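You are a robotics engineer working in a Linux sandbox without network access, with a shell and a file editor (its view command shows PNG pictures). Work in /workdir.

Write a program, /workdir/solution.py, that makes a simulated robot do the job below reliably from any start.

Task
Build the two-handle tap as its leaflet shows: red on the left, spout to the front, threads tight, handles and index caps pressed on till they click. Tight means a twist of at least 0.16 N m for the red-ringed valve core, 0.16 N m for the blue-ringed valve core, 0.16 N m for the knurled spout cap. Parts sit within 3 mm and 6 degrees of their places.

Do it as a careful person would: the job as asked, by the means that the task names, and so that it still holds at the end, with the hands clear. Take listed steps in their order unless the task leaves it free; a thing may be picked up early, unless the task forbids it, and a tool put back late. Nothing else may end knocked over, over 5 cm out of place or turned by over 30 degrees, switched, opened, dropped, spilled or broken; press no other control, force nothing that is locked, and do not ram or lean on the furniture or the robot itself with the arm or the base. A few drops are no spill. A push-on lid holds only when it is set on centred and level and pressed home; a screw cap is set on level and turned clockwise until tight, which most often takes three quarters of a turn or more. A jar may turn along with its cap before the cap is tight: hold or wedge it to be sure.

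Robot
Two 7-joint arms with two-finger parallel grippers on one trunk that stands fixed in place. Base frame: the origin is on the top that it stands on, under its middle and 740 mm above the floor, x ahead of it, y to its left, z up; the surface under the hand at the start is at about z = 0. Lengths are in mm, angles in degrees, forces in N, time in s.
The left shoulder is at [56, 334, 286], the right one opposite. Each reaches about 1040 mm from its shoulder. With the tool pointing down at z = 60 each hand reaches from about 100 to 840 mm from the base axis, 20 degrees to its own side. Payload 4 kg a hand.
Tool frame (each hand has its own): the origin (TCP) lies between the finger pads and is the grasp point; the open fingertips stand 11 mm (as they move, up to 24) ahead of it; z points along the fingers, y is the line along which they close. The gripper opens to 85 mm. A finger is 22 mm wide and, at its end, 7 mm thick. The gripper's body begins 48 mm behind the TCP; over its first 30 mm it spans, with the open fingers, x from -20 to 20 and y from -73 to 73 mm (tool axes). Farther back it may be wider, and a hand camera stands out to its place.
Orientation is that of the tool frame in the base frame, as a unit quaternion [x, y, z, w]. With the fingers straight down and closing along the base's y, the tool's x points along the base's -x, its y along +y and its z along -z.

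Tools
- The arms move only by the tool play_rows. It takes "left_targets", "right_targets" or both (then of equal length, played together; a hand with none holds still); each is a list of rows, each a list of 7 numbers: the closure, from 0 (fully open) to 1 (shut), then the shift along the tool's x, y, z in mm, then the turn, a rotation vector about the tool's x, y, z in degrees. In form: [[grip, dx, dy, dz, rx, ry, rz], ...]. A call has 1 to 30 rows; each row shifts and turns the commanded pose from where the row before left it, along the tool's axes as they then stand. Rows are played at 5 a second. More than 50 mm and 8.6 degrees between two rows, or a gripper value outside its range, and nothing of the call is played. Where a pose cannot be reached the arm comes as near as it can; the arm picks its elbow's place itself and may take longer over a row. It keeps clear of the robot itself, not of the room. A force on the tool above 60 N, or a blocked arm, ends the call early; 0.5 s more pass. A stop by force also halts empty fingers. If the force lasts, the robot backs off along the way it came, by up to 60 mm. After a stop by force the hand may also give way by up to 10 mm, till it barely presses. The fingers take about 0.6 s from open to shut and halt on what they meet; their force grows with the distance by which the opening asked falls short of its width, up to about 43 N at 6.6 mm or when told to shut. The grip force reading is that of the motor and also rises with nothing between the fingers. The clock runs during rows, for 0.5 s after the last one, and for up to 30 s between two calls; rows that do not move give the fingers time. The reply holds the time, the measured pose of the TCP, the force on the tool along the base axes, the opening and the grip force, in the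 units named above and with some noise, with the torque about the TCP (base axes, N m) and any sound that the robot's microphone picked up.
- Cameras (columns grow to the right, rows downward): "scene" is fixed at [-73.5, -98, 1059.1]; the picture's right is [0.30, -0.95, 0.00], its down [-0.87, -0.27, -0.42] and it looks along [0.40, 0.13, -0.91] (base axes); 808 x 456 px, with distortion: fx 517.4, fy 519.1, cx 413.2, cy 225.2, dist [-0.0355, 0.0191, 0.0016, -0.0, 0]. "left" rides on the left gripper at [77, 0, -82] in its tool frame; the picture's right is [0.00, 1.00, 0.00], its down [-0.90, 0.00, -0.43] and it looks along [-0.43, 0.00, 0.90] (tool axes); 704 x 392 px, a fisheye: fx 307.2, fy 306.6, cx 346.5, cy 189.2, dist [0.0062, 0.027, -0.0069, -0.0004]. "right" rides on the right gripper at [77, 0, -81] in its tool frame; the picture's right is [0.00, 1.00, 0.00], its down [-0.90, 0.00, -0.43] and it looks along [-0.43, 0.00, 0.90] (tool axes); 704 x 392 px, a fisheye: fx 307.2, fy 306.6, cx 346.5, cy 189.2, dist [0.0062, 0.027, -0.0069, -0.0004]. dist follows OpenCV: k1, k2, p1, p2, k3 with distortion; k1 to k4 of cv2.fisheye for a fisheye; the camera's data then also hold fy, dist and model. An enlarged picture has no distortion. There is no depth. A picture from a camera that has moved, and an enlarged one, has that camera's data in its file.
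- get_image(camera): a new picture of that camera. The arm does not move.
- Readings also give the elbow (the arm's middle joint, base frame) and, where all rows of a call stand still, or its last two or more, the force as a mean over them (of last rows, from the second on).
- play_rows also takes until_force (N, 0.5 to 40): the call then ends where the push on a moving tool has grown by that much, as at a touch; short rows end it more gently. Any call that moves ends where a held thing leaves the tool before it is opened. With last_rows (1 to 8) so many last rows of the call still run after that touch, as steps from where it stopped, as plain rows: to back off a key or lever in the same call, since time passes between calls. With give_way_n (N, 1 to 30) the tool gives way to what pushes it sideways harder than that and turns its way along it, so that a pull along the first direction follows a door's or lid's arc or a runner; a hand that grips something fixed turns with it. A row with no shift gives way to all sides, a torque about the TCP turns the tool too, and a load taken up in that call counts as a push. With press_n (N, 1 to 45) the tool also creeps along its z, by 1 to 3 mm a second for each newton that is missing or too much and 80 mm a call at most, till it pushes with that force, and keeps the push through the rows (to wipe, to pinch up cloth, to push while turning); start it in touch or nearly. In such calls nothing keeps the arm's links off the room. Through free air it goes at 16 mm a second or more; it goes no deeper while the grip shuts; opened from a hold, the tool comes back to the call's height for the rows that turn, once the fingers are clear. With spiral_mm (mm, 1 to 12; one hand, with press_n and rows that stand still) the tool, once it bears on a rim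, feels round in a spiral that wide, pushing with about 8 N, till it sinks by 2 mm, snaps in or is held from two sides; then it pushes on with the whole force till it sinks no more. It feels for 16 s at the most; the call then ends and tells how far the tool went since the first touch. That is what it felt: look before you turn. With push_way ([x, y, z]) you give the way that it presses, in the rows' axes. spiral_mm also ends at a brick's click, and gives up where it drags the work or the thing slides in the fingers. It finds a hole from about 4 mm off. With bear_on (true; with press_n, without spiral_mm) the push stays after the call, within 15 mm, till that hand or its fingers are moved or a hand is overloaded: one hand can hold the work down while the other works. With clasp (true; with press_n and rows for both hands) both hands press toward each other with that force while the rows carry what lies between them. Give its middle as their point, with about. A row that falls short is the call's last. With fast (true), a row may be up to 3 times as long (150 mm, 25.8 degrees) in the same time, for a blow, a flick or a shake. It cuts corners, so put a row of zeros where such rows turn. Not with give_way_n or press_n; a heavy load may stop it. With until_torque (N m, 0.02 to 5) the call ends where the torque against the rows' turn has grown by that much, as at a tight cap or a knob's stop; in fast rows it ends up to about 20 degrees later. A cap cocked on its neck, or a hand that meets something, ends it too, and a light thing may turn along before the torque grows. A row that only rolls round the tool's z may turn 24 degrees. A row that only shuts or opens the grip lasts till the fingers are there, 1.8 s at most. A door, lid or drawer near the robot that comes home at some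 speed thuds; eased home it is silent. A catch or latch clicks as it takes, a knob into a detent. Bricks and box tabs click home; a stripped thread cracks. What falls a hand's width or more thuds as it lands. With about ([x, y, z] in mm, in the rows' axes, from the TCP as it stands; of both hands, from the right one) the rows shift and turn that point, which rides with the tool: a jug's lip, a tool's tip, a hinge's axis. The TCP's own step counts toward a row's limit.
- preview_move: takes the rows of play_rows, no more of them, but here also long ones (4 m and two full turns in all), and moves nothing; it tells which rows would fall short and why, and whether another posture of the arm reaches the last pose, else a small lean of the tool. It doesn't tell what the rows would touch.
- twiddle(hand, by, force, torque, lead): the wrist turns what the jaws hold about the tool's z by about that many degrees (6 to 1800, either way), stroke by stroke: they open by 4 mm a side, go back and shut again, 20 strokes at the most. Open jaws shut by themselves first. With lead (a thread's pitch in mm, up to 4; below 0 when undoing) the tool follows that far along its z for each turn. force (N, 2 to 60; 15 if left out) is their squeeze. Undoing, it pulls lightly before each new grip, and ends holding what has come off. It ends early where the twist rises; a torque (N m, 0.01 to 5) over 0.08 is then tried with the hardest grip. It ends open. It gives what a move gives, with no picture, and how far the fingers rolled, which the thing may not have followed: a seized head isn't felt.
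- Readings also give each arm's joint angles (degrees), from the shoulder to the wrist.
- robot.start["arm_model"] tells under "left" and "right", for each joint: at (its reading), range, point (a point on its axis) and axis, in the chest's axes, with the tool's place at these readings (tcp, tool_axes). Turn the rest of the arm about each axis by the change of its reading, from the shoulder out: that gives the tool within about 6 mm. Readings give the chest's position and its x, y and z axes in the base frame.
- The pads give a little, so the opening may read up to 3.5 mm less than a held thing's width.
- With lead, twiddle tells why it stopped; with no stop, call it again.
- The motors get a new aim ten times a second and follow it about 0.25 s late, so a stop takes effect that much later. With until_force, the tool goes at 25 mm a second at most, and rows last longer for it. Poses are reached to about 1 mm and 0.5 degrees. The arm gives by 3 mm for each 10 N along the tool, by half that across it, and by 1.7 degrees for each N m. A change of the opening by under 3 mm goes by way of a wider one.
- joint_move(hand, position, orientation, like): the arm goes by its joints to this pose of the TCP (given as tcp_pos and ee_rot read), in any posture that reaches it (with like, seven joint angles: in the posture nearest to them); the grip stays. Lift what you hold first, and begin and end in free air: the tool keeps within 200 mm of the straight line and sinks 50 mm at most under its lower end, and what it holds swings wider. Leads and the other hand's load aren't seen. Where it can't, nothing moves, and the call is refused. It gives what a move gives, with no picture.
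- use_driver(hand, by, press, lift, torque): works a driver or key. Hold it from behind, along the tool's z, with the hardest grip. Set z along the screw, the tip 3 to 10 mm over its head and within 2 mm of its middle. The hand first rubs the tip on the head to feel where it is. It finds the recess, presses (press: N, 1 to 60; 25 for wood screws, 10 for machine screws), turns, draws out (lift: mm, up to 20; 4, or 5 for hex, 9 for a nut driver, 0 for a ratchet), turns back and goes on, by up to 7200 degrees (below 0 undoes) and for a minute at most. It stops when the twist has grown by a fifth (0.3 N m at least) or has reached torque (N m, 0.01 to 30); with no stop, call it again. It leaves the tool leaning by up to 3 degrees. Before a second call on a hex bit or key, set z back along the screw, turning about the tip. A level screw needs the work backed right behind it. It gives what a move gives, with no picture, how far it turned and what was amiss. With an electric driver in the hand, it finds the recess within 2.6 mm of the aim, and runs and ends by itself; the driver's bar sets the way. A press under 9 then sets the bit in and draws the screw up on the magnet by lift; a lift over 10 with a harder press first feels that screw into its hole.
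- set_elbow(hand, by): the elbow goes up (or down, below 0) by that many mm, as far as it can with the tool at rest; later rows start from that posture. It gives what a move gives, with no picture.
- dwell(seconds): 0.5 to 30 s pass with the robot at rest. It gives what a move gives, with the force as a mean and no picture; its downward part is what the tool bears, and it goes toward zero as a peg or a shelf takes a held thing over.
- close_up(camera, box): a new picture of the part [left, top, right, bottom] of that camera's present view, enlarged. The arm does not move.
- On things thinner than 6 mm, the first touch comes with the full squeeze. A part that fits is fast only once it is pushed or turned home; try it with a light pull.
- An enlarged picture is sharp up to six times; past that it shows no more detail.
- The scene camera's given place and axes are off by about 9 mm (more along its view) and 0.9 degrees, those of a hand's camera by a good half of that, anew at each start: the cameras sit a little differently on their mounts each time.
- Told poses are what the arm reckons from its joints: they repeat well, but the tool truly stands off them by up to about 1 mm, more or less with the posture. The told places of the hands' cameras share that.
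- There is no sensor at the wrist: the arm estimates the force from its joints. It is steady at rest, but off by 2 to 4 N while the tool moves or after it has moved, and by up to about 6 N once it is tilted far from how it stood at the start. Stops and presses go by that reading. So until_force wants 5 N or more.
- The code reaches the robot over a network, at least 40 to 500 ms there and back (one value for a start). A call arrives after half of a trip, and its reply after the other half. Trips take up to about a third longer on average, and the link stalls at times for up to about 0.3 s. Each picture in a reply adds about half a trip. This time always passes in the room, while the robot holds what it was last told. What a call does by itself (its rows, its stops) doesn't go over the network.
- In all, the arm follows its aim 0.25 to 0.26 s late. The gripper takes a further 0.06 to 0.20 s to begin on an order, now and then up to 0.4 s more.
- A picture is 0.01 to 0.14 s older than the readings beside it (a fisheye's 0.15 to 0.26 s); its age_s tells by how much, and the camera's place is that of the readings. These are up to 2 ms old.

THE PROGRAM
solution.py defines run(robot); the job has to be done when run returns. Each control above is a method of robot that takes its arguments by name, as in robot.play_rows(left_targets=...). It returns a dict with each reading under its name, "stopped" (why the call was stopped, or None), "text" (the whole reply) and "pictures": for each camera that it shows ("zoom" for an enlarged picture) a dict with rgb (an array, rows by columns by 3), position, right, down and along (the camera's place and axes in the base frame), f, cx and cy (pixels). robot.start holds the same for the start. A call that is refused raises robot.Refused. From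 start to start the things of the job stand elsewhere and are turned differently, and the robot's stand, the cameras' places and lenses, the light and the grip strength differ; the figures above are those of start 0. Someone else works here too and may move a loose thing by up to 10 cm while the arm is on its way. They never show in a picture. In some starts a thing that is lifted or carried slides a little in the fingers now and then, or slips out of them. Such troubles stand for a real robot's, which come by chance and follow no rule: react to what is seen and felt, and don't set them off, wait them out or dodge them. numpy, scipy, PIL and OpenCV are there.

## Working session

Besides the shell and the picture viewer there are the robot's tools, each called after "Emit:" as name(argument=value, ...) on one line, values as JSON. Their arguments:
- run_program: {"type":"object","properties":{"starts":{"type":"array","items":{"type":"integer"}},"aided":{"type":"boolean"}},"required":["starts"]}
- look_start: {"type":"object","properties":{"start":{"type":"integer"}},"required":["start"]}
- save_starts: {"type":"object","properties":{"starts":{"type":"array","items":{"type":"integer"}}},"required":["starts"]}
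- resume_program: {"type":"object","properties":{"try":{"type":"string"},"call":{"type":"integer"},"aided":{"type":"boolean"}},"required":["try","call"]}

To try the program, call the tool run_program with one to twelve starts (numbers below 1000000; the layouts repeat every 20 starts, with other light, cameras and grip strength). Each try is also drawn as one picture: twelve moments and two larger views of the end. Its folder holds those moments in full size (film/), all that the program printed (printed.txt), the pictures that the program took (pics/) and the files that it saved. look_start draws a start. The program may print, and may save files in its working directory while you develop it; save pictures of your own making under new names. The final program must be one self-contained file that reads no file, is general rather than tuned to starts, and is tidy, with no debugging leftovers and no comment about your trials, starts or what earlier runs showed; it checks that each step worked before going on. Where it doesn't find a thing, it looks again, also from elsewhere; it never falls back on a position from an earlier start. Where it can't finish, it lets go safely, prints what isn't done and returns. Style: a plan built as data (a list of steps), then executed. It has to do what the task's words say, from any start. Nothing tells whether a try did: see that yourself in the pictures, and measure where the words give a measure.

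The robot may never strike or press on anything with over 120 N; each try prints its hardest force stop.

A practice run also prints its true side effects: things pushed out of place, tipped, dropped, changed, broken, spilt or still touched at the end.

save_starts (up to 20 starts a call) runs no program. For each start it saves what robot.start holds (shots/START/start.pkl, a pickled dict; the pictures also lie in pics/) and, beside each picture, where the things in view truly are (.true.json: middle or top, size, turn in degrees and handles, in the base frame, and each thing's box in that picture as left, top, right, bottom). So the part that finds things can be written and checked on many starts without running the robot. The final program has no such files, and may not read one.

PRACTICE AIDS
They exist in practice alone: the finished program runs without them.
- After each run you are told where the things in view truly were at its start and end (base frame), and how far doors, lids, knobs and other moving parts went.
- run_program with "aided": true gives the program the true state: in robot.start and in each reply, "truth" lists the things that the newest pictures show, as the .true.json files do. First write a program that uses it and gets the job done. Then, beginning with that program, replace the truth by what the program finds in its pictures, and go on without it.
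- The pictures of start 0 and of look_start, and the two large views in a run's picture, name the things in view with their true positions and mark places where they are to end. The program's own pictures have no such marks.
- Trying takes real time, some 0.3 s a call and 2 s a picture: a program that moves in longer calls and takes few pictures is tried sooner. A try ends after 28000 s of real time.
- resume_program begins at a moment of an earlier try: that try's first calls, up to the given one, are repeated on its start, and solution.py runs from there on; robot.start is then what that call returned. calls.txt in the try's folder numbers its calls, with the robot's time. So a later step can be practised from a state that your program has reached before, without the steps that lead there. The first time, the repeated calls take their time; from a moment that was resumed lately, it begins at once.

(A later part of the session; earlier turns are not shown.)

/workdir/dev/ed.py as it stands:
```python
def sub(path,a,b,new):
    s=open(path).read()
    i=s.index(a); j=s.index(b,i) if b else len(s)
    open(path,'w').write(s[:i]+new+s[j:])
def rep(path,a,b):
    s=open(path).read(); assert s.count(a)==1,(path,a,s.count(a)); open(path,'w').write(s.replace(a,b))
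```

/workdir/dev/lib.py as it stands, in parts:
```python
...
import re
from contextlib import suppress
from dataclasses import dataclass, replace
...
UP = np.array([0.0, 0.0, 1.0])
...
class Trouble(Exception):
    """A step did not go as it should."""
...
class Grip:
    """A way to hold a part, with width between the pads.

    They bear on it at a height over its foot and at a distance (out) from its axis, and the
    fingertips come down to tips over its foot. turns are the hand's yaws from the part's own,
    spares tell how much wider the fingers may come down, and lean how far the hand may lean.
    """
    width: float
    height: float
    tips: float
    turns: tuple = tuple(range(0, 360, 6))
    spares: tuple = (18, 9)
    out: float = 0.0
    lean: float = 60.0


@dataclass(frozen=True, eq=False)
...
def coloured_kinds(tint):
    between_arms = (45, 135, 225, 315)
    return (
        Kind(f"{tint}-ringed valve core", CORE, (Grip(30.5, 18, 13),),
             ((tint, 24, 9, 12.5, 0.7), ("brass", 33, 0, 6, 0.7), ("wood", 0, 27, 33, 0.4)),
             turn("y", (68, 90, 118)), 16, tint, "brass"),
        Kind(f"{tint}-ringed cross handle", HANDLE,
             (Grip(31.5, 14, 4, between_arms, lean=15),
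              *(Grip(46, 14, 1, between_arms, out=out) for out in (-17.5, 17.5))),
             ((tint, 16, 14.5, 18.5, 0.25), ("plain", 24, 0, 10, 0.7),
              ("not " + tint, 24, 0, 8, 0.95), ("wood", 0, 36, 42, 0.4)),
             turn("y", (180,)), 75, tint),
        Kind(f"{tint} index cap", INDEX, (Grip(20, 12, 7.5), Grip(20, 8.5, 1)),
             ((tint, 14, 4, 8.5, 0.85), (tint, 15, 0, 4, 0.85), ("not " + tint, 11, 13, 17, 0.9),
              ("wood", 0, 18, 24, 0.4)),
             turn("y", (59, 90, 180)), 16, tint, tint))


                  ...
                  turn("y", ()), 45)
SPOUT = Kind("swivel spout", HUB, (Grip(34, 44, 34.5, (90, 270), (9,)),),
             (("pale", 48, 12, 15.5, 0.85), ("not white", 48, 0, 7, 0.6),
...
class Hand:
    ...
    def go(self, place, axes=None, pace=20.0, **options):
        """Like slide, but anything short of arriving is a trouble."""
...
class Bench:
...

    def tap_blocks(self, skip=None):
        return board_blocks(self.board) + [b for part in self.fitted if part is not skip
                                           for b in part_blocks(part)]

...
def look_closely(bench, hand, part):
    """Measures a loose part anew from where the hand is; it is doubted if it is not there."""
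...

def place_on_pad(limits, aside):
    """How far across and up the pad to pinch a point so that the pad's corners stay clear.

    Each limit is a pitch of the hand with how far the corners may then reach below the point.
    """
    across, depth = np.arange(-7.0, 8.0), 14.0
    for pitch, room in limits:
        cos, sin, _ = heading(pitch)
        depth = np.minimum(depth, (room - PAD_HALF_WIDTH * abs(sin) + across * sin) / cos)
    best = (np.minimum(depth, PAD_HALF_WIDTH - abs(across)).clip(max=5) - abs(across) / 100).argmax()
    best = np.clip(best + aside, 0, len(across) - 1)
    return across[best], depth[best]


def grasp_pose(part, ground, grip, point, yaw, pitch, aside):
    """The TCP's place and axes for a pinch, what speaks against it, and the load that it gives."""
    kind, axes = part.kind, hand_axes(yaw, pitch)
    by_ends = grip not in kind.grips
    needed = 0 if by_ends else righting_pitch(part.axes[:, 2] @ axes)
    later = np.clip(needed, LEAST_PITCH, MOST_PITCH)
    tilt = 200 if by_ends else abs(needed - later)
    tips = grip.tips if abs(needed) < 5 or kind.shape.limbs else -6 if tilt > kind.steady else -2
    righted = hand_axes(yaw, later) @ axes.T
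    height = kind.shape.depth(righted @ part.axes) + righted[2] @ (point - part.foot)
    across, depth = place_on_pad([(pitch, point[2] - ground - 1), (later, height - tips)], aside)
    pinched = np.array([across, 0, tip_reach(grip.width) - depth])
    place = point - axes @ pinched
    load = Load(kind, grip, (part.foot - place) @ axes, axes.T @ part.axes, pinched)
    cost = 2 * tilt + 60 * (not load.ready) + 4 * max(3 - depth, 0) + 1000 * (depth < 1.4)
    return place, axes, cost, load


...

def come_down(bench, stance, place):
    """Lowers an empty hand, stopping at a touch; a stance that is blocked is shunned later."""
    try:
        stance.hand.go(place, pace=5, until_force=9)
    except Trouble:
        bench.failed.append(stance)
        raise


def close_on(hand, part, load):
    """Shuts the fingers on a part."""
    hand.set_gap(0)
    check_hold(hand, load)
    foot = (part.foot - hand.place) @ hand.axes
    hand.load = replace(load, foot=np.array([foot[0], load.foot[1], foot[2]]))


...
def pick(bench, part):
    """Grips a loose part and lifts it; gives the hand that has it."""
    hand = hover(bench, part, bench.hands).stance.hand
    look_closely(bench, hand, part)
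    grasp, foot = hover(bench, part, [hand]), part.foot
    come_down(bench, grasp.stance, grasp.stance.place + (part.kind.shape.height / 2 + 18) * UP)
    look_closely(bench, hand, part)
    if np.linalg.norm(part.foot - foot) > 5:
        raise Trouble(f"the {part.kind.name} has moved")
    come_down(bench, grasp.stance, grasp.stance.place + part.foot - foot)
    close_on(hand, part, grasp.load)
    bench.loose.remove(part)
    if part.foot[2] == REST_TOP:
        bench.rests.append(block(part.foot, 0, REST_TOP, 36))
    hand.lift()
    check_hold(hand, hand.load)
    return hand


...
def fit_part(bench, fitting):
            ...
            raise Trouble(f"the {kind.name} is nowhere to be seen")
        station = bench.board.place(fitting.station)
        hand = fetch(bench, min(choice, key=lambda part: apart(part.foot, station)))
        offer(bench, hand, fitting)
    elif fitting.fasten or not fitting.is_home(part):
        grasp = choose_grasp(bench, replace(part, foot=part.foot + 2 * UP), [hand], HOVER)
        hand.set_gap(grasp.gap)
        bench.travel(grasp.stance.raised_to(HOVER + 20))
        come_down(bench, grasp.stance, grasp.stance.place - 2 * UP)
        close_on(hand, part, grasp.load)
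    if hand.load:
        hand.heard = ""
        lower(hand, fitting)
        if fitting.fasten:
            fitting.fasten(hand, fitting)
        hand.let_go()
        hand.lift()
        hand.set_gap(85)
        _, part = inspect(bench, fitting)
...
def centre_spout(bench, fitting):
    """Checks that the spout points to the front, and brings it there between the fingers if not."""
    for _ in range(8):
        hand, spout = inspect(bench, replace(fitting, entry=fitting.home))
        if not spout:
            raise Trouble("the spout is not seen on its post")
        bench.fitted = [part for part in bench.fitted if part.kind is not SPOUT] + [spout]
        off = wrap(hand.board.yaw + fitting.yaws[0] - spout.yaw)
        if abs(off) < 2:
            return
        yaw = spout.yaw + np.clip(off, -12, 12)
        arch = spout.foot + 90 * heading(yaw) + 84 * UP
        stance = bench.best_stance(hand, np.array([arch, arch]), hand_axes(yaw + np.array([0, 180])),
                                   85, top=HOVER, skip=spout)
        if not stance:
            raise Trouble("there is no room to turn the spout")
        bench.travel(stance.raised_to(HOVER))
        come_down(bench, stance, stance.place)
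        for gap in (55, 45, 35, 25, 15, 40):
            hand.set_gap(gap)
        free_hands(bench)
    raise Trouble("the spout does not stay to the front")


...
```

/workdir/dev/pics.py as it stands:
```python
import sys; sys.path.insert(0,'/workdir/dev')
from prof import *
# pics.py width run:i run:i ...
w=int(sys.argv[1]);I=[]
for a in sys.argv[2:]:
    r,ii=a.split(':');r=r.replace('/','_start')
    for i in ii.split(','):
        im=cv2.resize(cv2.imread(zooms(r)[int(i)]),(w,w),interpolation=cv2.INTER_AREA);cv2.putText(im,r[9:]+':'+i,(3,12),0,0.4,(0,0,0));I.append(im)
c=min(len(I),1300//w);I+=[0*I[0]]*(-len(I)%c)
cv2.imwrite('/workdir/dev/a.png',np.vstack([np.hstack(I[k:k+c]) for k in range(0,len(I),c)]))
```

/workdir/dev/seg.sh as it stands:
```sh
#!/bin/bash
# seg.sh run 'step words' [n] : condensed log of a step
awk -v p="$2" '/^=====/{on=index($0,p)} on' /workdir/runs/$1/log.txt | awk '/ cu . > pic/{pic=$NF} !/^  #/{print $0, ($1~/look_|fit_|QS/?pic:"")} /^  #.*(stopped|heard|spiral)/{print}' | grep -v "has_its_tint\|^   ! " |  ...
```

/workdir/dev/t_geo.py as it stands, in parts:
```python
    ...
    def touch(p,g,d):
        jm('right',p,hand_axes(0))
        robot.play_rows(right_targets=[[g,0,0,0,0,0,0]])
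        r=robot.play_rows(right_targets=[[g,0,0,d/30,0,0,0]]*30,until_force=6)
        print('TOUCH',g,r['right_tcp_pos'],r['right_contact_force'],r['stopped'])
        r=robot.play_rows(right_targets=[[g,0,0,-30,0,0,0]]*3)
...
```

```bash
cd /workdir; awk '/^=====/{on=index($0,"slide ring")} on' runs/028_start108/log.txt | tail -22 | cut -c1-210; echo;  awk '/^=====/{on=index($0,"right shroud")} on' runs/028_start1063/log.txt | tail -26 | cut -c1-200
```

```text
  #180 jm l > t567 p[436.5,127.6,140.1] F[-1.3,-1.7,-0.6] T0.09 o52.0 q[28,27,0,105,0,48,-8]
  #181 rows l 19x[0.4,0,0,4.8] until_force=9 > t571 p[436.4,126.8,48.7] F[1.3,0.7,0.2] T0.1 o52.0
  #182 cu l > pic51
   look_closely slide ring [436.7,126.6,7.0] yaw19 tilt0 s1.00 q0.83 cpu0.2
  #183 rows l 5x[0.4,0,0.1,4.1] until_force=9 > t573 p[437.1,126.8,28.0] F[-0.4,0.3,-0.5] T0.21 o52.0
  #184 rows l 1x[1.0,0,0,0] > t574 p[437.1,126.7,28.3] F[-0.1,0.4,0.1] T0.14 o34.1
  #185 rows l 6x[1.0,0,0,-18.7] > t576 p[436.3,127.2,140.4] F[-1.0,-0.7,-1.2] T0.19 o34.1
   HELD slide ring [-0.3  0.3 18.4] tilt 2 exp [-0.4 -0.  18.8]
  #186 jm l > t578 p[355.4,-100.1,190.1] F[0.7,-0.5,0.1] T0.03 o34.1 q[56,34,0,81,0,65,-4]
  #187 cu l > pic52
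   fit_held d[0.2,0.1,-0.1] lean0.6 q0.82 cpu0.2
  #188 rows l 11x[1.0,0.1,0,4.6] until_force=9 > t581 p[355.4,-99.5,139.0] F[-1.2,-0.6,-0.5] T0.12 o34.1
  #189 rows l 21x[1.0,0,0,3.0] until_force=8 > t584 p[355.3,-99.6,120.2] F[-0.3,-0.1,0.9] T-0.02 o20.0 stopped in row 9: TOUCH
   ! lower the slide ring is not rightly between the fingers
!!!!! Trouble while trying to put on the slide ring: the slide ring is not rightly between the fingers
  #190 dwell r seconds=0.5 > t585 p[495.2,-237.5,649.8] F[-1.4,-0.8,1.8] T0.12 o85.2
  #191 rows l 4x[1.0,-0.2,0,-17.5] until_force=20 > t586 p[355.2,-99.6,120.2] F[-1.1,-0.5,-0.4] T0.42 o20.0 stopped in row 1: TOUCH
  #192 rows l 1x[0.6,0,0,0] > t588 p[355.2,-99.6,120.2] F[-0.7,-0.3,0] T0.21 o29.6
  #193 rows l 4x[0.6,-0.2,0,-17.5] > t589 p[355.6,-99.6,190.6] F[-0.1,-0.5,-0.9] T0.04 o29.6
  #194 rows l 1x[0,0,0,0] > t590 p[355.6,-99.6,190.3] F[-0.7,-0.5,-0.8] T0.1 o85.2
  #195 cu l > pic53
   fit_on_station slide ring [355.4,-99.9,51.9] yaw0 tilt0.0 q0.63 dz-0.1 cpu0.3

  #200 cu l > pic68
   look_closely chrome shroud [423.6,311.8,0] yaw-5 tilt0 s0.80 q0.78 cpu0.4
  #201 rows l 9x[0.3,0,0,4.4] until_force=9 > t660 p[423.3,311.9,36.3] F[-0.5,0,1.2] T0.16 o58.4
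  #202 rows l 1x[1.0,0,0,0] > t661 p[423.5,311.8,36.6] F[-0.5,-1.3,0.6] T0.14 o40.0
  #203 rows l 6x[1.0,0,0,-17.3] > t664 p[423.7,311.5,141.1] F[0.2,0.7,1.1] T-0.06 o40.0
   HELD chrome shroud [ 2.2 -0.9 14.1] tilt -0 exp [ 0.2 -0.  14.6]
  #204 jm l > t667 p[253.5,-120.1,190.1] F[0.6,-0.9,0.3] T-0.03 o40.0 q[66,30,-1,88,1,62,-7]
  #205 cu l > pic69
   fit_held d[-0.4,0.1,0.1] lean0.8 q0.82 cpu0.2
  #206 rows l 9x[1.0,-0.1,0,4.9] until_force=9 > t670 p[253.9,-120.5,145.7] F[1.9,-2.4,1.8] T0.17 o40.0
  #207 rows l 23x[1.0,0,0,3.0] until_force=8 > t676 p[254.0,-120.8,84.8] F[-0.8,0.5,3.2] T0.12 o40.0 stopped in row 23: TOUCH
  #208 cu l > pic70
   fit_held d[0.3,-0.1,-0.2] lean0.4 q0.75 cpu0.2
  #209 rows l 3x[1.0,0,0,2.4] until_force=8 > t678 p[254.0,-120.8,84.7] F[-0.6,-0.2,2.4] T0.15 o40.0 stopped in row 3: TOUCH
  #210 cu l > pic71
   fit_held d[0,0,0] lean0.0 q0.75 cpu0.3
  #211 rows l 3x[1.0,0,0,0] press_n=10 spiral_mm=4 > t696 p[253.9,-120.4,77.5] F[-3.3,-10.5,6.9] T0.09 o39.2 the left tool went since the first touch: [-0.2, 0.0, -7.4]
   SLID chrome shroud [ 0.8 -0.7 11.5] tilt -0 exp [ 0.5  0.1 14.5]
  #212 rows l 1x[1.0,0,0,0] until_force=8 > t697 p[253.9,-120.3,77.5] F[-3.2,-12.1,5.7] T0.11 o39.2
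   lower foot z41.0 cpu0.6
  #213 rows l 1x[0.4,0,0,0] > t698 p[253.8,-120.4,77.4] F[-2.1,-1.2,1.1] T0.08 o49.6
  #214 rows l 6x[0.4,0.4,0,-18.8] > t700 p[255.1,-115.0,185.5] F[1.0,-2.5,0.9] T0.04 o49.6
  #215 rows l 1x[0.4,4.3,3.6,-4.5] > t701 p[253.3,-120.6,189.7] F[0.5,-1.5,2.3] T0.05 o49.6
  #216 rows l 1x[0,0,0,0] > t703 p[253.4,-120.5,189.5] F[0.6,-1.0,0.6] T0.04 o85.2
  #217 cu l > pic72
   fit_on_station chrome shroud [254.1,-120.4,46.3] yaw6 tilt0.0 q0.61 dz2.3 cpu0.2
```

```bash
cd /workdir; python - <<'E'
import sys; sys.path.insert(0,'dev')
from ed import *
rep('src/20_shapes.py',"""    spares tell how much wider the fingers may come down, and lean how far the hand may lean.
""","""    spares tell how much wider the fingers may come down, lean how far the hand may lean, and play
    how far from their middle line the pads may bear.
""")
rep('src/20_shapes.py',"""    lean: float = 60.0
""","""    lean: float = 60.0
    play: float = 7.0
""")
rep('src/20_shapes.py',"between_arms, lean=15),","between_arms, lean=15, play=0),")
rep('src/20_shapes.py',"(Grip(34, 44, 34.5, (90, 270), (9,)),)","(Grip(34, 44, 34.5, (90, 270), (9,)),)")
rep('src/80_pick.py',"def place_on_pad(limits, aside):","def place_on_pad(limits, play, aside):")
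rep('src/80_pick.py',"np.arange(-7.0, 8.0), 14.0","np.arange(-play, play + 1), 14.0")
rep('src/80_pick.py',"""    across, depth = place_on_pad([(pitch, point[2] - ground - 1), (later, height - tips)], aside)
""","""    limits = [(pitch, point[2] - ground - 1), (later, height - tips)]
    across, depth = place_on_pad(limits, grip.play, aside)
""")
sub('src/80_pick.py','def come_down(','def close_on(','''def come_down(hand, place):
    """Lowers an empty hand, stopping at a touch."""
    hand.go(place, pace=5, until_force=9)


''')
sub('src/80_pick.py','    come_down(bench, grasp.stance, grasp.stance.place + (part','    bench.loose.remove(part)\n    if part.foot[2] == REST','''    with bench.trying(grasp.stance):
        come_down(hand, grasp.stance.place + (part.kind.shape.height / 2 + 18) * UP)
        look_closely(bench, hand, part)
        if np.linalg.norm(part.foot - foot) > 5:
            raise Trouble(f"the {part.kind.name} has moved")
        come_down(hand, grasp.stance.place + part.foot - foot)
        close_on(hand, part, grasp.load)
''')
rep('src/85_fit.py',"""        come_down(bench, grasp.stance, grasp.stance.place - 2 * UP)
        close_on(hand, part, grasp.load)
""","""        with bench.trying(grasp.stance):
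            come_down(hand, grasp.stance.place - 2 * UP)
            close_on(hand, part, grasp.load)
""")
rep('src/85_fit.py',"""        come_down(bench, stance, stance.place)
""","""        with bench.trying(stance):
            come_down(hand, stance.place)
""")
rep('src/70_bench.py',"""    def tap_blocks(self""",'''    @contextmanager
    def trying(self, stance):
        """Notes a stance at which there is trouble, so that another is chosen next time."""
        self.failed.append(stance)
        yield
        self.failed.pop()

    def tap_blocks(self''')
rep('src/10_head.py',"from contextlib import suppress","from contextlib import contextmanager, suppress")
E
grep -n "come_down" src/*.py | cut -c1-140; grep -n "place_on_pad\|come_down" dev/*.py | grep -v lib.py | cut -c1-100
dev/build.sh dev/log.py dev/t_full.py dev/t_drop.py; python -c "import ast;ast.parse(open('solution.py').read())"
```

```text
src/80_pick.py:100:def come_down(hand, place):
src/80_pick.py:129:        come_down(hand, grasp.stance.place + (part.kind.shape.height / 2 + 18) * UP)
src/80_pick.py:133:        come_down(hand, grasp.stance.place + part.foot - foot)
src/85_fit.py:183:            come_down(hand, grasp.stance.place - 2 * UP)
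src/85_fit.py:218:            come_down(hand, stance.place)
```

Emit:
run_program(starts=[1063,1000,1005,1006,1009,1012,1015,1018], aided=true)

```text
start 1063: the program ran to its end; ended at 1808 s after 661 calls; force stops 0; side effects: none; picture: runs/029_start1063/film.png
truly, at the start (base frame, mm): valve seat middle [276.0, 136.0, 7.0], turned 125.0 degrees; chrome shroud middle [361.0, 258.0, 22.0], turned 109.0 degrees; valve seat middle [129.0, -120.0, 7.0], turned 146.0 degrees; chrome shroud middle [351.0, 34.0, 22.0], turned 85.0 degrees; slide ring middle [258.0, 213.0, 10.0], turned -94.0 degrees; swivel spout middle [364.0, -303.0, 40.0], turned 11.0 degrees; red-ringed valve core middle [161.0, 91.0, 23.0], turned 6.0 degrees; red-ringed cross handle middle [155.0, 221.0, 12.0], turned -59.0 degrees; red index cap middle [305.0, 335.0, 8.0], turned 85.0 degrees; blue-ringed valve core middle [474.0, -320.0, 23.0], turned 56.0 degrees; blue-ringed cross handle middle [221.0, -303.0, 12.0], turned 23.0 degrees; blue index cap middle [287.0, -435.0, 8.0], turned 79.0 degrees; knurled spout cap middle [444.0, 267.0, 10.0], turned -133.0 degrees; two-handle tap leaflet middle [524.0, -50.0, 133.0], turned -90.0 degrees; ring rest middle [258.0, 213.0, 4.0], turned -94.0 degrees
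truly, at the end (base frame, mm): valve seat middle [255.0, 22.0, 51.0], turned 3.0 degrees; chrome shroud middle [255.0, -123.0, 66.0], turned 64.0 degrees; valve seat middle [255.0, -123.0, 51.0], turned 126.0 degrees; chrome shroud middle [255.0, 22.0, 66.0], turned 160.0 degrees; slide ring middle [256.0, -50.0, 55.0], turned 9.0 degrees; swivel spout middle [195.0, -50.0, 95.0], turned -90.0 degrees; red-ringed valve core middle [255.0, 22.0, 81.0], turned -6.0 degrees; red-ringed cross handle middle [255.0, 22.0, 102.0], turned -90.0 degrees; red index cap middle [255.0, 22.0, 117.0], turned 70.0 degrees; blue-ringed valve core middle [255.0, -122.0, 81.0], turned -12.0 degrees; blue-ringed cross handle middle [255.0, -122.0, 102.0], turned 90.0 degrees; blue index cap middle [255.0, -122.0, 117.0], turned 153.0 degrees; knurled spout cap middle [255.0, -50.0, 115.0], turned -162.0 degrees
The tap is built.

start 1000: the program ran to its end; ended at 2141 s after 839 calls; force stops 0; side effects: mixer shroud hot on the floor; mixer handle hot was dropped, not set down; mixer cap was dropped, not set down; mixer core cold was dropped, not set down; mixer shroud hot was dropped, not set down; mixer handle cold was dropped, not set down; picture: runs/029_start1000/film.png
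truly, at the start (base frame, mm): valve seat middle [195.0, 223.0, 7.0], turned 28.0 degrees; chrome shroud middle [295.0, 173.0, 22.0], turned -102.0 degrees; valve seat middle [397.0, -365.0, 7.0], turned 7.0 degrees; chrome shroud middle [340.0, -359.0, 22.0], turned -21.0 degrees; slide ring middle [445.0, 195.0, 10.0], turned -85.0 degrees; swivel spout middle [441.0, -204.0, 40.0], turned 2.0 degrees; red-ringed valve core middle [284.0, 275.0, 23.0], turned -145.0 degrees; red-ringed cross handle middle [477.0, 278.0, 12.0], turned -92.0 degrees; red index cap middle [179.0, 286.0, 8.0], turned -51.0 degrees; blue-ringed valve core middle [268.0, -101.0, 23.0], turned -110.0 degrees; blue-ringed cross handle middle [367.0, -263.0, 12.0], turned -96.0 degrees; blue index cap middle [246.0, -360.0, 8.0], turned -115.0 degrees; knurled spout cap middle [349.0, 245.0, 10.0], turned -82.0 degrees; ring rest middle [445.0, 195.0, 4.0], turned -85.0 degrees; two-handle tap leaflet middle [598.0, 2.0, 133.0], turned -89.0 degrees
truly, at the end (base frame, mm): valve seat middle [355.0, 72.0, 51.0], turned 19.0 degrees; chrome shroud middle [-951.0, 482.0, -719.0], turned -151.0 degrees; valve seat middle [355.0, -72.0, 51.0], turned 52.0 degrees; chrome shroud middle [355.0, -71.0, 66.0], turned 45.0 degrees; slide ring middle [355.0, 0.0, 55.0], turned -117.0 degrees; swivel spout middle [295.0, 0.0, 95.0], turned -90.0 degrees; red-ringed valve core middle [355.0, 72.0, 81.0], turned -161.0 degrees; red-ringed cross handle middle [355.0, 72.0, 102.0], turned -90.0 degrees; red index cap middle [355.0, 72.0, 117.0], turned -82.0 degrees; blue-ringed valve core middle [355.0, -72.0, 81.0], turned 10.0 degrees; blue-ringed cross handle middle [355.0, -72.0, 102.0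], turned 90.0 degrees; blue index cap middle [355.0, -72.0, 117.0], turned -96.0 degrees; knurled spout cap middle [355.0, 0.0, 115.0], turned 96.0 degrees
The tap is built.

start 1005: the program ran to its end; ended at 2348 s after 943 calls; force stops 0; side effects: mixer handle hot was dropped, not set down; mixer core cold was dropped, not set down; mixer handle cold was dropped, not set down; mixer cap was dropped, not set down; picture: runs/029_start1005/film.png
truly, at the start (base frame, mm): valve seat middle [508.0, 336.0, 7.0], turned 144.0 degrees; chrome shroud middle [173.0, 99.0, 22.0], turned 107.0 degrees; valve seat middle [294.0, -136.0, 7.0], turned -137.0 degrees; chrome shroud middle [416.0, 184.0, 22.0], turned 130.0 degrees; slide ring middle [406.0, 296.0, 10.0], turned -111.0 degrees; swivel spout middle [393.0, -256.0, 40.0], turned 3.0 degrees; red-ringed valve core middle [317.0, 285.0, 23.0], turned -11.0 degrees; red-ringed cross handle middle [380.0, 402.0, 12.0], turned -117.0 degrees; red index cap middle [297.0, 398.0, 8.0], turned 95.0 degrees; blue-ringed valve core middle [7.0, -200.0, 23.0], turned -150.0 degrees; blue-ringed cross handle middle [219.0, -188.0, 12.0], turned 25.0 degrees; blue index cap middle [173.0, -277.0, 8.0], turned -57.0 degrees; knurled spout cap middle [464.0, 419.0, 10.0], turned 93.0 degrees; two-handle tap leaflet middle [574.0, 50.0, 133.0], turned -90.0 degrees; ring rest middle [406.0, 296.0, 4.0], turned -111.0 degrees
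truly, at the end (base frame, mm): valve seat middle [304.0, -22.0, 51.0], turned 88.0 degrees; chrome shroud middle [305.0, -22.0, 66.0], turned 126.0 degrees; valve seat middle [306.0, 122.0, 51.0], turned -126.0 degrees; chrome shroud middle [305.0, 122.0, 66.0], turned 112.0 degrees; slide ring middle [305.0, 50.0, 55.0], turned -76.0 degrees; swivel spout middle [245.0, 50.0, 95.0], turned -90.0 degrees; red-ringed valve core middle [305.0, 122.0, 81.0], turned -47.0 degrees; red-ringed cross handle middle [305.0, 122.0, 102.0], turned 180.0 degrees; red index cap middle [305.0, 122.0, 117.0], turned 34.0 degrees; blue-ringed cross handle middle [305.0, -22.0, 102.0], turned 90.0 degrees; blue index cap middle [305.0, -22.0, 117.0], turned -100.0 degrees; knurled spout cap middle [305.0, 50.0, 115.0], turned 53.0 degrees
The tap is built.

start 1006: the program ran to its end; ended at 1838 s after 653 calls; force stops 0; side effects: mixer handle cold was dropped, not set down; mixer cap was dropped, not set down; mixer handle hot was dropped, not set down; picture: runs/029_start1006/film.png
truly, at the start (base frame, mm): valve seat middle [165.0, 252.0, 7.0], turned -171.0 degrees; chrome shroud middle [207.0, -45.0, 22.0], turned 27.0 degrees; valve seat middle [448.0, -52.0, 7.0], turned -49.0 degrees; chrome shroud middle [202.0, -284.0, 22.0], turned 176.0 degrees; slide ring middle [421.0, 139.0, 10.0], turned -56.0 degrees; swivel spout middle [454.0, -207.0, 40.0], turned -3.0 degrees; red-ringed valve core middle [214.0, 88.0, 23.0], turned 106.0 degrees; red-ringed cross handle middle [459.0, 261.0, 12.0], turned -86.0 degrees; red index cap middle [238.0, 202.0, 8.0], turned -128.0 degrees; blue-ringed valve core middle [265.0, -221.0, 23.0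], turned -60.0 degrees; blue-ringed cross handle middle [353.0, -261.0, 12.0], turned -90.0 degrees; blue index cap middle [272.0, -340.0, 8.0], turned -84.0 degrees; knurled spout cap middle [568.0, 231.0, 10.0], turned -146.0 degrees; two-handle tap leaflet middle [615.0, -56.0, 133.0], turned -94.0 degrees; ring rest middle [421.0, 139.0, 4.0], turned -56.0 degrees
truly, at the end (base frame, mm): valve seat middle [355.0, -122.0, 51.0], turned 148.0 degrees; chrome shroud middle [355.0, 22.0, 66.0], turned 61.0 degrees; valve seat middle [355.0, 23.0, 51.0], turned -18.0 degrees; chrome shroud middle [355.0, -122.0, 66.0], turned 153.0 degrees; slide ring middle [355.0, -50.0, 55.0], turned -137.0 degrees; swivel spout middle [295.0, -50.0, 95.0], turned -90.0 degrees; red-ringed valve core middle [355.0, 22.0, 81.0], turned 79.0 degrees; red-ringed cross handle middle [355.0, 22.0, 102.0], turned 0.0 degrees; red index cap middle [355.0, 22.0, 117.0], turned -144.0 degrees; blue-ringed valve core middle [355.0, -122.0, 81.0], turned -43.0 degrees; blue-ringed cross handle middle [355.0, -122.0, 102.0], turned 90.0 degrees; blue index cap middle [355.0, -122.0, 117.0], turned -69.0 degrees; knurled spout cap middle [355.0, -50.0, 115.0], turned -158.0 degrees
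The tap is built.

start 1009: the program ran to its end; ended at 2393 s after 967 calls; force stops 0; side effects: none; picture: runs/029_start1009/film.png
truly, at the start (base frame, mm): valve seat middle [212.0, 51.0, 7.0], turned -112.0 degrees; chrome shroud middle [226.0, -164.0, 22.0], turned -23.0 degrees; valve seat middle [247.0, -229.0, 7.0], turned -34.0 degrees; chrome shroud middle [171.0, -320.0, 22.0], turned 136.0 degrees; slide ring middle [429.0, 76.0, 10.0], turned -83.0 degrees; swivel spout middle [446.0, -387.0, 40.0], turned 0.0 degrees; red-ringed valve core middle [53.0, 200.0, 23.0], turned -134.0 degrees; red-ringed cross handle middle [429.0, 214.0, 12.0], turned -89.0 degrees; red index cap middle [265.0, 216.0, 8.0], turned -149.0 degrees; blue-ringed valve core middle [259.0, -63.0, 23.0], turned -102.0 degrees; blue-ringed cross handle middle [346.0, -387.0, 12.0], turned -87.0 degrees; blue index cap middle [351.0, -465.0, 8.0], turned -87.0 degrees; knurled spout cap middle [329.0, 278.0, 10.0], turned -94.0 degrees; ring rest middle [429.0, 76.0, 4.0], turned -83.0 degrees; two-handle tap leaflet middle [596.0, -112.0, 133.0], turned -90.0 degrees
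truly, at the end (base frame, mm): valve seat middle [355.0, -172.0, 51.0], turned 86.0 degrees; chrome shroud middle [355.0, -28.0, 66.0], turned -162.0 degrees; valve seat middle [355.0, -28.0, 51.0], turned -6.0 degrees; chrome shroud middle [355.0, -172.0, 66.0], turned 50.0 degrees; slide ring middle [355.0, -100.0, 55.0], turned 72.0 degrees; swivel spout middle [295.0, -100.0, 95.0], turned -90.0 degrees; red-ringed valve core middle [355.0, -28.0, 81.0], turned -88.0 degrees; red-ringed cross handle middle [355.0, -28.0, 102.0], turned -90.0 degrees; red index cap middle [355.0, -28.0, 117.0], turned 158.0 degrees; blue-ringed valve core middle [355.0, -172.0, 81.0], turned -101.0 degrees; blue-ringed cross handle middle [355.0, -172.0, 102.0], turned 0.0 degrees; blue index cap middle [355.0, -172.0, 117.0], turned -109.0 degrees; knurled spout cap middle [355.0, -100.0, 115.0], turned -143.0 degrees
The tap is built.

start 1012: the program ran to its end; ended at 2512 s after 999 calls; force stops 0; side effects: none; picture: runs/029_start1012/film.png
truly, at the start (base frame, mm): valve seat middle [401.0, 328.0, 7.0], turned 115.0 degrees; chrome shroud middle [171.0, 133.0, 22.0], turned -47.0 degrees; valve seat middle [252.0, -379.0, 7.0], turned 9.0 degrees; chrome shroud middle [173.0, 62.0, 22.0], turned -84.0 degrees; slide ring middle [316.0, 238.0, 10.0], turned -119.0 degrees; swivel spout middle [405.0, -245.0, 40.0], turned -1.0 degrees; red-ringed valve core middle [231.0, 529.0, 23.0], turned 38.0 degrees; red-ringed cross handle middle [341.0, 400.0, 12.0], turned -71.0 degrees; red index cap middle [274.0, 379.0, 8.0], turned 46.0 degrees; blue-ringed valve core middle [1.0, -214.0, 23.0], turned 120.0 degrees; blue-ringed cross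 handle middle [255.0, -215.0, 12.0], turned 152.0 degrees; blue index cap middle [135.0, -325.0, 8.0], turned -51.0 degrees; knurled spout cap middle [424.0, 389.0, 10.0], turned -105.0 degrees; two-handle tap leaflet middle [553.0, 87.0, 133.0], turned -94.0 degrees; ring rest middle [316.0, 238.0, 4.0], turned -119.0 degrees
truly, at the end (base frame, mm): valve seat middle [305.0, 123.0, 51.0], turned 47.0 degrees; chrome shroud middle [305.0, 122.0, 66.0], turned -63.0 degrees; valve seat middle [305.0, -22.0, 51.0], turned 32.0 degrees; chrome shroud middle [305.0, -22.0, 66.0], turned -99.0 degrees; slide ring middle [305.0, 50.0, 55.0], turned -47.0 degrees; swivel spout middle [245.0, 49.0, 95.0], turned -89.0 degrees; red-ringed valve core middle [305.0, 122.0, 81.0], turned -26.0 degrees; red-ringed cross handle middle [305.0, 122.0, 102.0], turned -90.0 degrees; red index cap middle [305.0, 122.0, 117.0], turned 85.0 degrees; blue-ringed cross handle middle [305.0, -22.0, 102.0], turned -180.0 degrees; blue index cap middle [305.0, -22.0, 117.0], turned -22.0 degrees; knurled spout cap middle [305.0, 50.0, 115.0], turned -159.0 degrees
The tap is built.

start 1015: the program ran to its end; ended at 2528 s after 1036 calls; force stops 0; side effects: none; picture: runs/029_start1015/film.png
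truly, at the start (base frame, mm): valve seat middle [137.0, 157.0, 7.0], turned 25.0 degrees; chrome shroud middle [194.0, 67.0, 22.0], turned -123.0 degrees; valve seat middle [235.0, -143.0, 7.0], turned -18.0 degrees; chrome shroud middle [226.0, -327.0, 22.0], turned 36.0 degrees; slide ring middle [444.0, 247.0, 10.0], turned -67.0 degrees; swivel spout middle [437.0, -189.0, 40.0], turned -5.0 degrees; red-ringed valve core middle [236.0, 381.0, 23.0], turned -104.0 degrees; red-ringed cross handle middle [393.0, 340.0, 12.0], turned -155.0 degrees; red index cap middle [305.0, 224.0, 8.0], turned 171.0 degrees; blue-ringed valve core middle [505.0, -317.0, 23.0], turned -8.0 degrees; blue-ringed cross handle middle [320.0, -293.0, 12.0], turned 7.0 degrees; blue index cap middle [175.0, -265.0, 8.0], turned 78.0 degrees; knurled spout cap middle [371.0, 232.0, 10.0], turned 54.0 degrees; ring rest middle [444.0, 247.0, 4.0], turned -67.0 degrees; two-handle tap leaflet middle [603.0, 15.0, 133.0], turned -88.0 degrees
truly, at the end (base frame, mm): valve seat middle [355.0, -72.0, 51.0], turned -53.0 degrees; chrome shroud middle [355.0, 73.0, 66.0], turned -123.0 degrees; valve seat middle [355.0, 73.0, 51.0], turned -21.0 degrees; chrome shroud middle [356.0, -72.0, 66.0], turned 74.0 degrees; slide ring middle [356.0, 0.0, 55.0], turned -153.0 degrees; swivel spout middle [295.0, 0.0, 95.0], turned -90.0 degrees; red-ringed valve core middle [355.0, 72.0, 81.0], turned -144.0 degrees; red-ringed cross handle middle [355.0, 72.0, 102.0], turned 180.0 degrees; red index cap middle [355.0, 72.0, 117.0], turned 38.0 degrees; blue-ringed valve core middle [355.0, -72.0, 81.0], turned 40.0 degrees; blue-ringed cross handle middle [355.0, -72.0, 102.0], turned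 0.0 degrees; blue index cap middle [355.0, -72.0, 117.0], turned 0.0 degrees; knurled spout cap middle [355.0, 0.0, 115.0], turned 67.0 degrees
The tap is built.

start 1018: the program ran to its end; ended at 5322 s after 1891 calls; force stops 0; side effects: mixer shroud cold was dropped, not set down; mixer cap was dropped, not set down; mixer spout was dropped, not set down; mixer shroud hot was dropped, not set down; picture: runs/029_start1018/film.png
truly, at the start (base frame, mm): valve seat middle [400.0, 259.0, 7.0], turned -36.0 degrees; chrome shroud middle [154.0, -2.0, 22.0], turned -156.0 degrees; valve seat middle [189.0, -274.0, 7.0], turned 133.0 degrees; chrome shroud middle [63.0, -137.0, 22.0], turned -84.0 degrees; slide ring middle [360.0, 95.0, 10.0], turned -84.0 degrees; swivel spout middle [355.0, -359.0, 40.0], turned 0.0 degrees; red-ringed valve core middle [499.0, 262.0, 23.0], turned -26.0 degrees; red-ringed cross handle middle [266.0, 188.0, 12.0], turned -91.0 degrees; red index cap middle [128.0, 255.0, 8.0], turned 100.0 degrees; blue-ringed valve core middle [348.0, -248.0, 23.0], turned 24.0 degrees; blue-ringed cross handle middle [233.0, -398.0, 12.0], turned 14.0 degrees; blue index cap middle [257.0, -484.0, 8.0], turned -85.0 degrees; knurled spout cap middle [244.0, 80.0, 10.0], turned -75.0 degrees; two-handle tap leaflet middle [511.0, -166.0, 133.0], turned -85.0 degrees; ring rest middle [360.0, 95.0, 4.0], turned -84.0 degrees
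truly, at the end (base frame, mm): valve seat middle [255.0, -172.0, 51.0], turned -109.0 degrees; chrome shroud middle [255.0, -29.0, 66.0], turned -179.0 degrees; valve seat middle [255.0, -28.0, 51.0], turned 163.0 degrees; chrome shroud middle [256.0, -172.0, 66.0], turned -146.0 degrees; slide ring middle [255.0, -100.0, 55.0], turned -81.0 degrees; swivel spout middle [195.0, -101.0, 95.0], turned -89.0 degrees; red-ringed valve core middle [255.0, -28.0, 81.0], turned -76.0 degrees; red-ringed cross handle middle [255.0, -28.0, 102.0], turned -90.0 degrees; red index cap middle [255.0, -28.0, 117.0], turned -13.0 degrees; blue-ringed valve core middle [255.0, -172.0, 81.0], turned 72.0 degrees; blue-ringed cross handle middle [255.0, -172.0, 102.0], turned 90.0 degrees; blue index cap middle [260.0, -251.0, 10.0], turned 104.0 degrees; knurled spout cap middle [255.0, -100.0, 115.0], turned -129.0 degrees
Not done: press in the blue index cap; see that the spout is
```

```bash
cd /workdir; for r in runs/029*; do echo -n "$r: "; grep -h "   DROP" $r/log.txt | sed 's/   DROP //; s/ u0.*//; s/-ringed//; s/cross //; s/valve //; s/chrome //; s/knurled spout //' | tr '\n' ','; echo; done; dev/seg.sh 029_start1000 "right shroud" 200 110 | grep "fit_on_station\|tint_share\|!!!!!" | head -30;  dev/seg.sh 029_start1000 "left shroud" 200 110 | grep "fit_on_station\|tint_share\|!!!!!\|DROP\|MOVED" | head -30
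```

```text
runs/029_start1000: blue core,shroud,shroud,cap,red handle,blue handle,
runs/029_start1005: blue core,slide ring,cap,red handle,blue handle,blue index cap,
runs/029_start1006: cap,red handle,blue handle,
runs/029_start1009: seat,blue core,shroud,shroud,slide ring,red index cap,blue index cap,
runs/029_start1012: seat,seat,blue core,slide ring,blue handle,red index cap,
runs/029_start1015: seat,slide ring,cap,red index cap,blue index cap,
runs/029_start1018: seat,seat,shroud,shroud,swivel spout,cap,red index cap,blue index cap,
runs/029_start1063: seat,blue core,slide ring,cap,
!!!!!  DROP 
fit_on_station chrome shroud [354.4,-70.3,46.5] yaw5 tilt0.0 q0.20 dz2.5 pic124
fit_on_station chrome shroud [354.4,-71.6,50.3] yaw-0 tilt0.0 q0.20 dz6.3 pic125
fit_on_station chrome shroud [353.6,-71.6,46.6] yaw1 tilt0.0 q0.20 dz2.6 pic126
fit_on_station chrome shroud [354.3,-71.6,43.9] yaw-0 tilt0.0 q0.66 dz-0.1 pic158
DROP chrome shroud u0.70 [335.8 103.4 194.8] 
!!!!!  DROP 
MOVED chrome shroud -> [-957.0, 493.0, -719.0] yaw 152.0 tilt 93 
MOVED chrome shroud -> [-951.0, 482.0, -719.0] yaw -151.0 tilt 93 
fit_on_station chrome shroud [354.5,71.5,46.2] yaw1 tilt0.0 q0.21 dz2.2 pic71
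fit_on_station chrome shroud [355.3,72.4,48.7] yaw-1 tilt0.0 q0.20 dz4.7 pic72
fit_on_station chrome shroud [355.2,72.4,45.3] yaw-3 tilt0.0 q0.25 dz1.3 pic73
fit_on_station chrome shroud [354.9,71.4,44.3] yaw-0 tilt0.0 q0.76 dz0.3 pic99
```

```bash
cd /workdir; dev/seg.sh 029_start1018 "blue index" 400 130 | grep -v "fit_on_station" | head -44
```

```text
===== press in the blue index cap 
choose_grasp right [260.6,-486.5,31.5] yaw-40 pitch-0 sw0 cost-4 gap38 pinch[-4.0,0,19.5] 
look_closely blue index cap [256.5,-484.5,0] yaw-4 tilt0 s1.01 q0.79 pic602
choose_grasp right [259.5,-487.0,31.5] yaw-40 pitch-0 sw0 cost-6 gap38 pinch[-4.0,0,19.5] 
look_closely blue index cap [256.7,-484.5,0] yaw-2 tilt0 s1.01 q0.71 pic603
HELD blue index cap [-3.9  0.  23.1] tilt -0 exp [-3.4 -0.  23.2] 
DROP blue index cap u0.63 [ 256.4 -289.8  194.8] 
#1556 rows r 2x[0.7,-5.4,-6.3,0] > t4380 p[256.4,-273.9,194.7] F[-1.4,-2.5,0.3] T-0.32 o25.5 heard: thud
!!!!!  DROP 
MOVED blue index cap -> [260.0, -251.0, 10.0] yaw 104.0 tilt 158 
fit_fallen [259.7,-249.6,17.0] yaw-177 tilt180.0 q0.37 pic625
fit_fallen [278.4,-241.7,33.8] yaw-145 tilt90.0 q0.26 pic625
fit_fallen [254.1,-82.4,49.4] yaw-79 tilt59.0 q0.40 pic628
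!!!!!  there is no room to grip the blue index cap 
fit_fallen [259.6,-249.6,17.0] yaw176 tilt180.0 q0.38 pic650
fit_fallen [271.8,-246.5,24.0] yaw1 tilt0.0 q0.23 pic650
choose_grasp right [262.1,-259.5,26.2] yaw-76 pitch44 sw0 cost224 gap38 pinch[5.0,0,19.8] 
look_closely blue index cap [259.9,-249.0,17.0] yaw-178 tilt180 s0.38 q0.53 pic651
choose_grasp right [262.3,-258.9,26.2] yaw-76 pitch44 sw0 cost225 gap38 pinch[5.0,0,19.8] 
look_closely blue index cap [259.0,-254.3,17.0] yaw-179 tilt180 s0.38 q0.36 pic652
!!!!!  the blue index cap has moved 
choose_grasp right [265.9,-261.7,26.2] yaw-47 pitch44 sw0 cost232 gap38 pinch[5.0,0,19.8] 
QS [0.39, 0.4] pic653
!!!!!  the blue index cap is not where it was 
fit_fallen [262.7,-243.1,5.4] yaw-107 tilt59.0 q0.35 pic675
fit_fallen [278.8,-242.4,33.8] yaw-152 tilt90.0 q0.25 pic675
fit_fallen [259.2,-98.1,53.8] yaw118 tilt90.0 q0.49 pic678
!!!!!  there is no room to grip the blue index cap 
fit_fallen [260.1,-242.6,5.4] yaw-91 tilt59.0 q0.35 pic700
fit_fallen [278.0,-241.4,33.8] yaw-145 tilt90.0 q0.25 pic700
fit_fallen [260.8,-97.7,53.8] yaw118 tilt90.0 q0.42 pic703
!!!!!  there is no room to grip the blue index cap 
fit_fallen [260.2,-252.9,0] yaw-2 tilt0.0 q0.38 pic725
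fit_fallen [278.8,-242.5,33.8] yaw-152 tilt90.0 q0.24 pic725
fit_fallen [259.5,-97.9,53.8] yaw118 tilt90.0 q0.42 pic728
!!!!!  there is no room to grip the blue index cap 
fit_fallen [256.4,-242.9,9.8] yaw-63 tilt90.0 q0.35 pic750
fit_fallen [271.6,-246.5,24.0] yaw1 tilt0.0 q0.24 pic750
fit_fallen [260.5,-97.0,53.8] yaw118 tilt90.0 q0.46 pic753
!!!!!  there is no room to grip the blue index cap 
fit_fallen [259.5,-249.7,17.0] yaw-177 tilt180.0 q0.37 pic775
fit_fallen [255.2,-262.6,33.8] yaw53 tilt90.0 q0.26 pic775
fit_fallen [260.9,-97.1,53.8] yaw118 tilt90.0 q0.44 pic778
!!!!!  there is no room to grip the blue index cap 
```

```bash
cd /workdir; python dev/pics.py 300 029/1018:623,624,625,678; cat dev/fake.py
```

```text
import sys; sys.path.insert(0,'/workdir/dev')
from prof import *
import lib
lib.note=lambda *a:None
KINDS=[VALVE_SEAT,VALVE_SEAT,RED_CORE,BLUE_CORE,CHROME_SHROUD,CHROME_SHROUD,SLIDE_RING,SPOUT,SPOUT_CAP,RED_HANDLE,BLUE_HANDLE,RED_INDEX,BLUE_INDEX]
class FakeRobot:
    class Refused(Exception): pass
    def __init__(s,start): s.start=pickle.load(open(f'/workdir/shots/{start%40}/start.pkl','rb'))
def true_parts(s):
    out=[]
    for t in truth(s):
        k=[k for k in KINDS if k.name==t['name']]
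        if not k: continue
        k=k[0];c=np.array(t['centre'],float);yaw=t['yaw']
        if k is SPOUT: yaw-=90;c=c-60*heading(yaw)
        out.append((k,at(c,7 if k is SLIDE_RING else 0),turn("z",yaw+(90 if k is SLIDE_RING else 0))))
    return out
def replay(run):
    """bench with calibration and first survey's shots"""
    s=int(run.split('start')[1]);b=Bench(FakeRobot(s),KINDS)
    f=f'/workdir/runs/{run}/cal.pkl'
    if os.path.exists(f):
        cal=pickle.load(open(f,'rb'))
        for h in b.hands:
            h.mount,h.drift,m,y,h.camera_place,h.camera_axes=cal[h.side];h.board=Board(m,y)
    shots=[shot(b,run,i,b.hands[(i//2)%2]) for i in range(8 if int(run[:3])<28 else 16)]
    V=[s.view for s in shots]
    b.board=b.hands[1].board or max(map(spot_board,V),key=lambda x:x[0])[1]
    f=f'/workdir/runs/{run}/room.pkl'
    if not os.path.exists(f): pickle.dump(vars(spot_room(V)),open(f,'wb'))
    b.room=Room(**pickle.load(open(f,'rb')))
    return b,shots,s
def shot(b,run,i,h):
    p=load(zooms(run)[i]).picture;p['rgb']=np.ascontiguousarray(p['rgb'])
    p['wood']=p['woods'][h.side=='right']
    told=View(p,drift=h.drift);h.axes=told.axes@h.camera_axes.T;h.place=told.origin-h.axes@h.camera_place
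    return Shot(h,moved(hand_balls(85),h.place,h.axes),p)
def recal(run):
    """calibration for unlogged runs"""
    f=f'/workdir/runs/{run}/cal.pkl'
    if os.path.exists(f): return
    s=int(run.split('start')[1]);b=Bench(FakeRobot(s),KINDS);out={}
    for h,first in zip(b.hands,(8,13) if int(run[:3])<28 else (16,21)):
        m,bd,w=calib(run,first);out[h.side]=(m,np.zeros(3),bd.middle,bd.yaw,h.camera_place,h.camera_axes)
    pickle.dump(out,open(f,'wb'))
def sp(p): return p and f"{p.kind.name} {p.foot.round(1)} yaw{p.yaw:.0f} tilt{p.tilt:.0f} s{p.score:.2f}"
def ss(s): return f"{s.hand.side} {s.place.round(1)} yaw{bearing(s.axes[:,0]):.0f} pitch{-np.degrees(np.arcsin(s.axes[2,0])):.0f} sw{s.swivel} cost{s.cost:.0f}"
```

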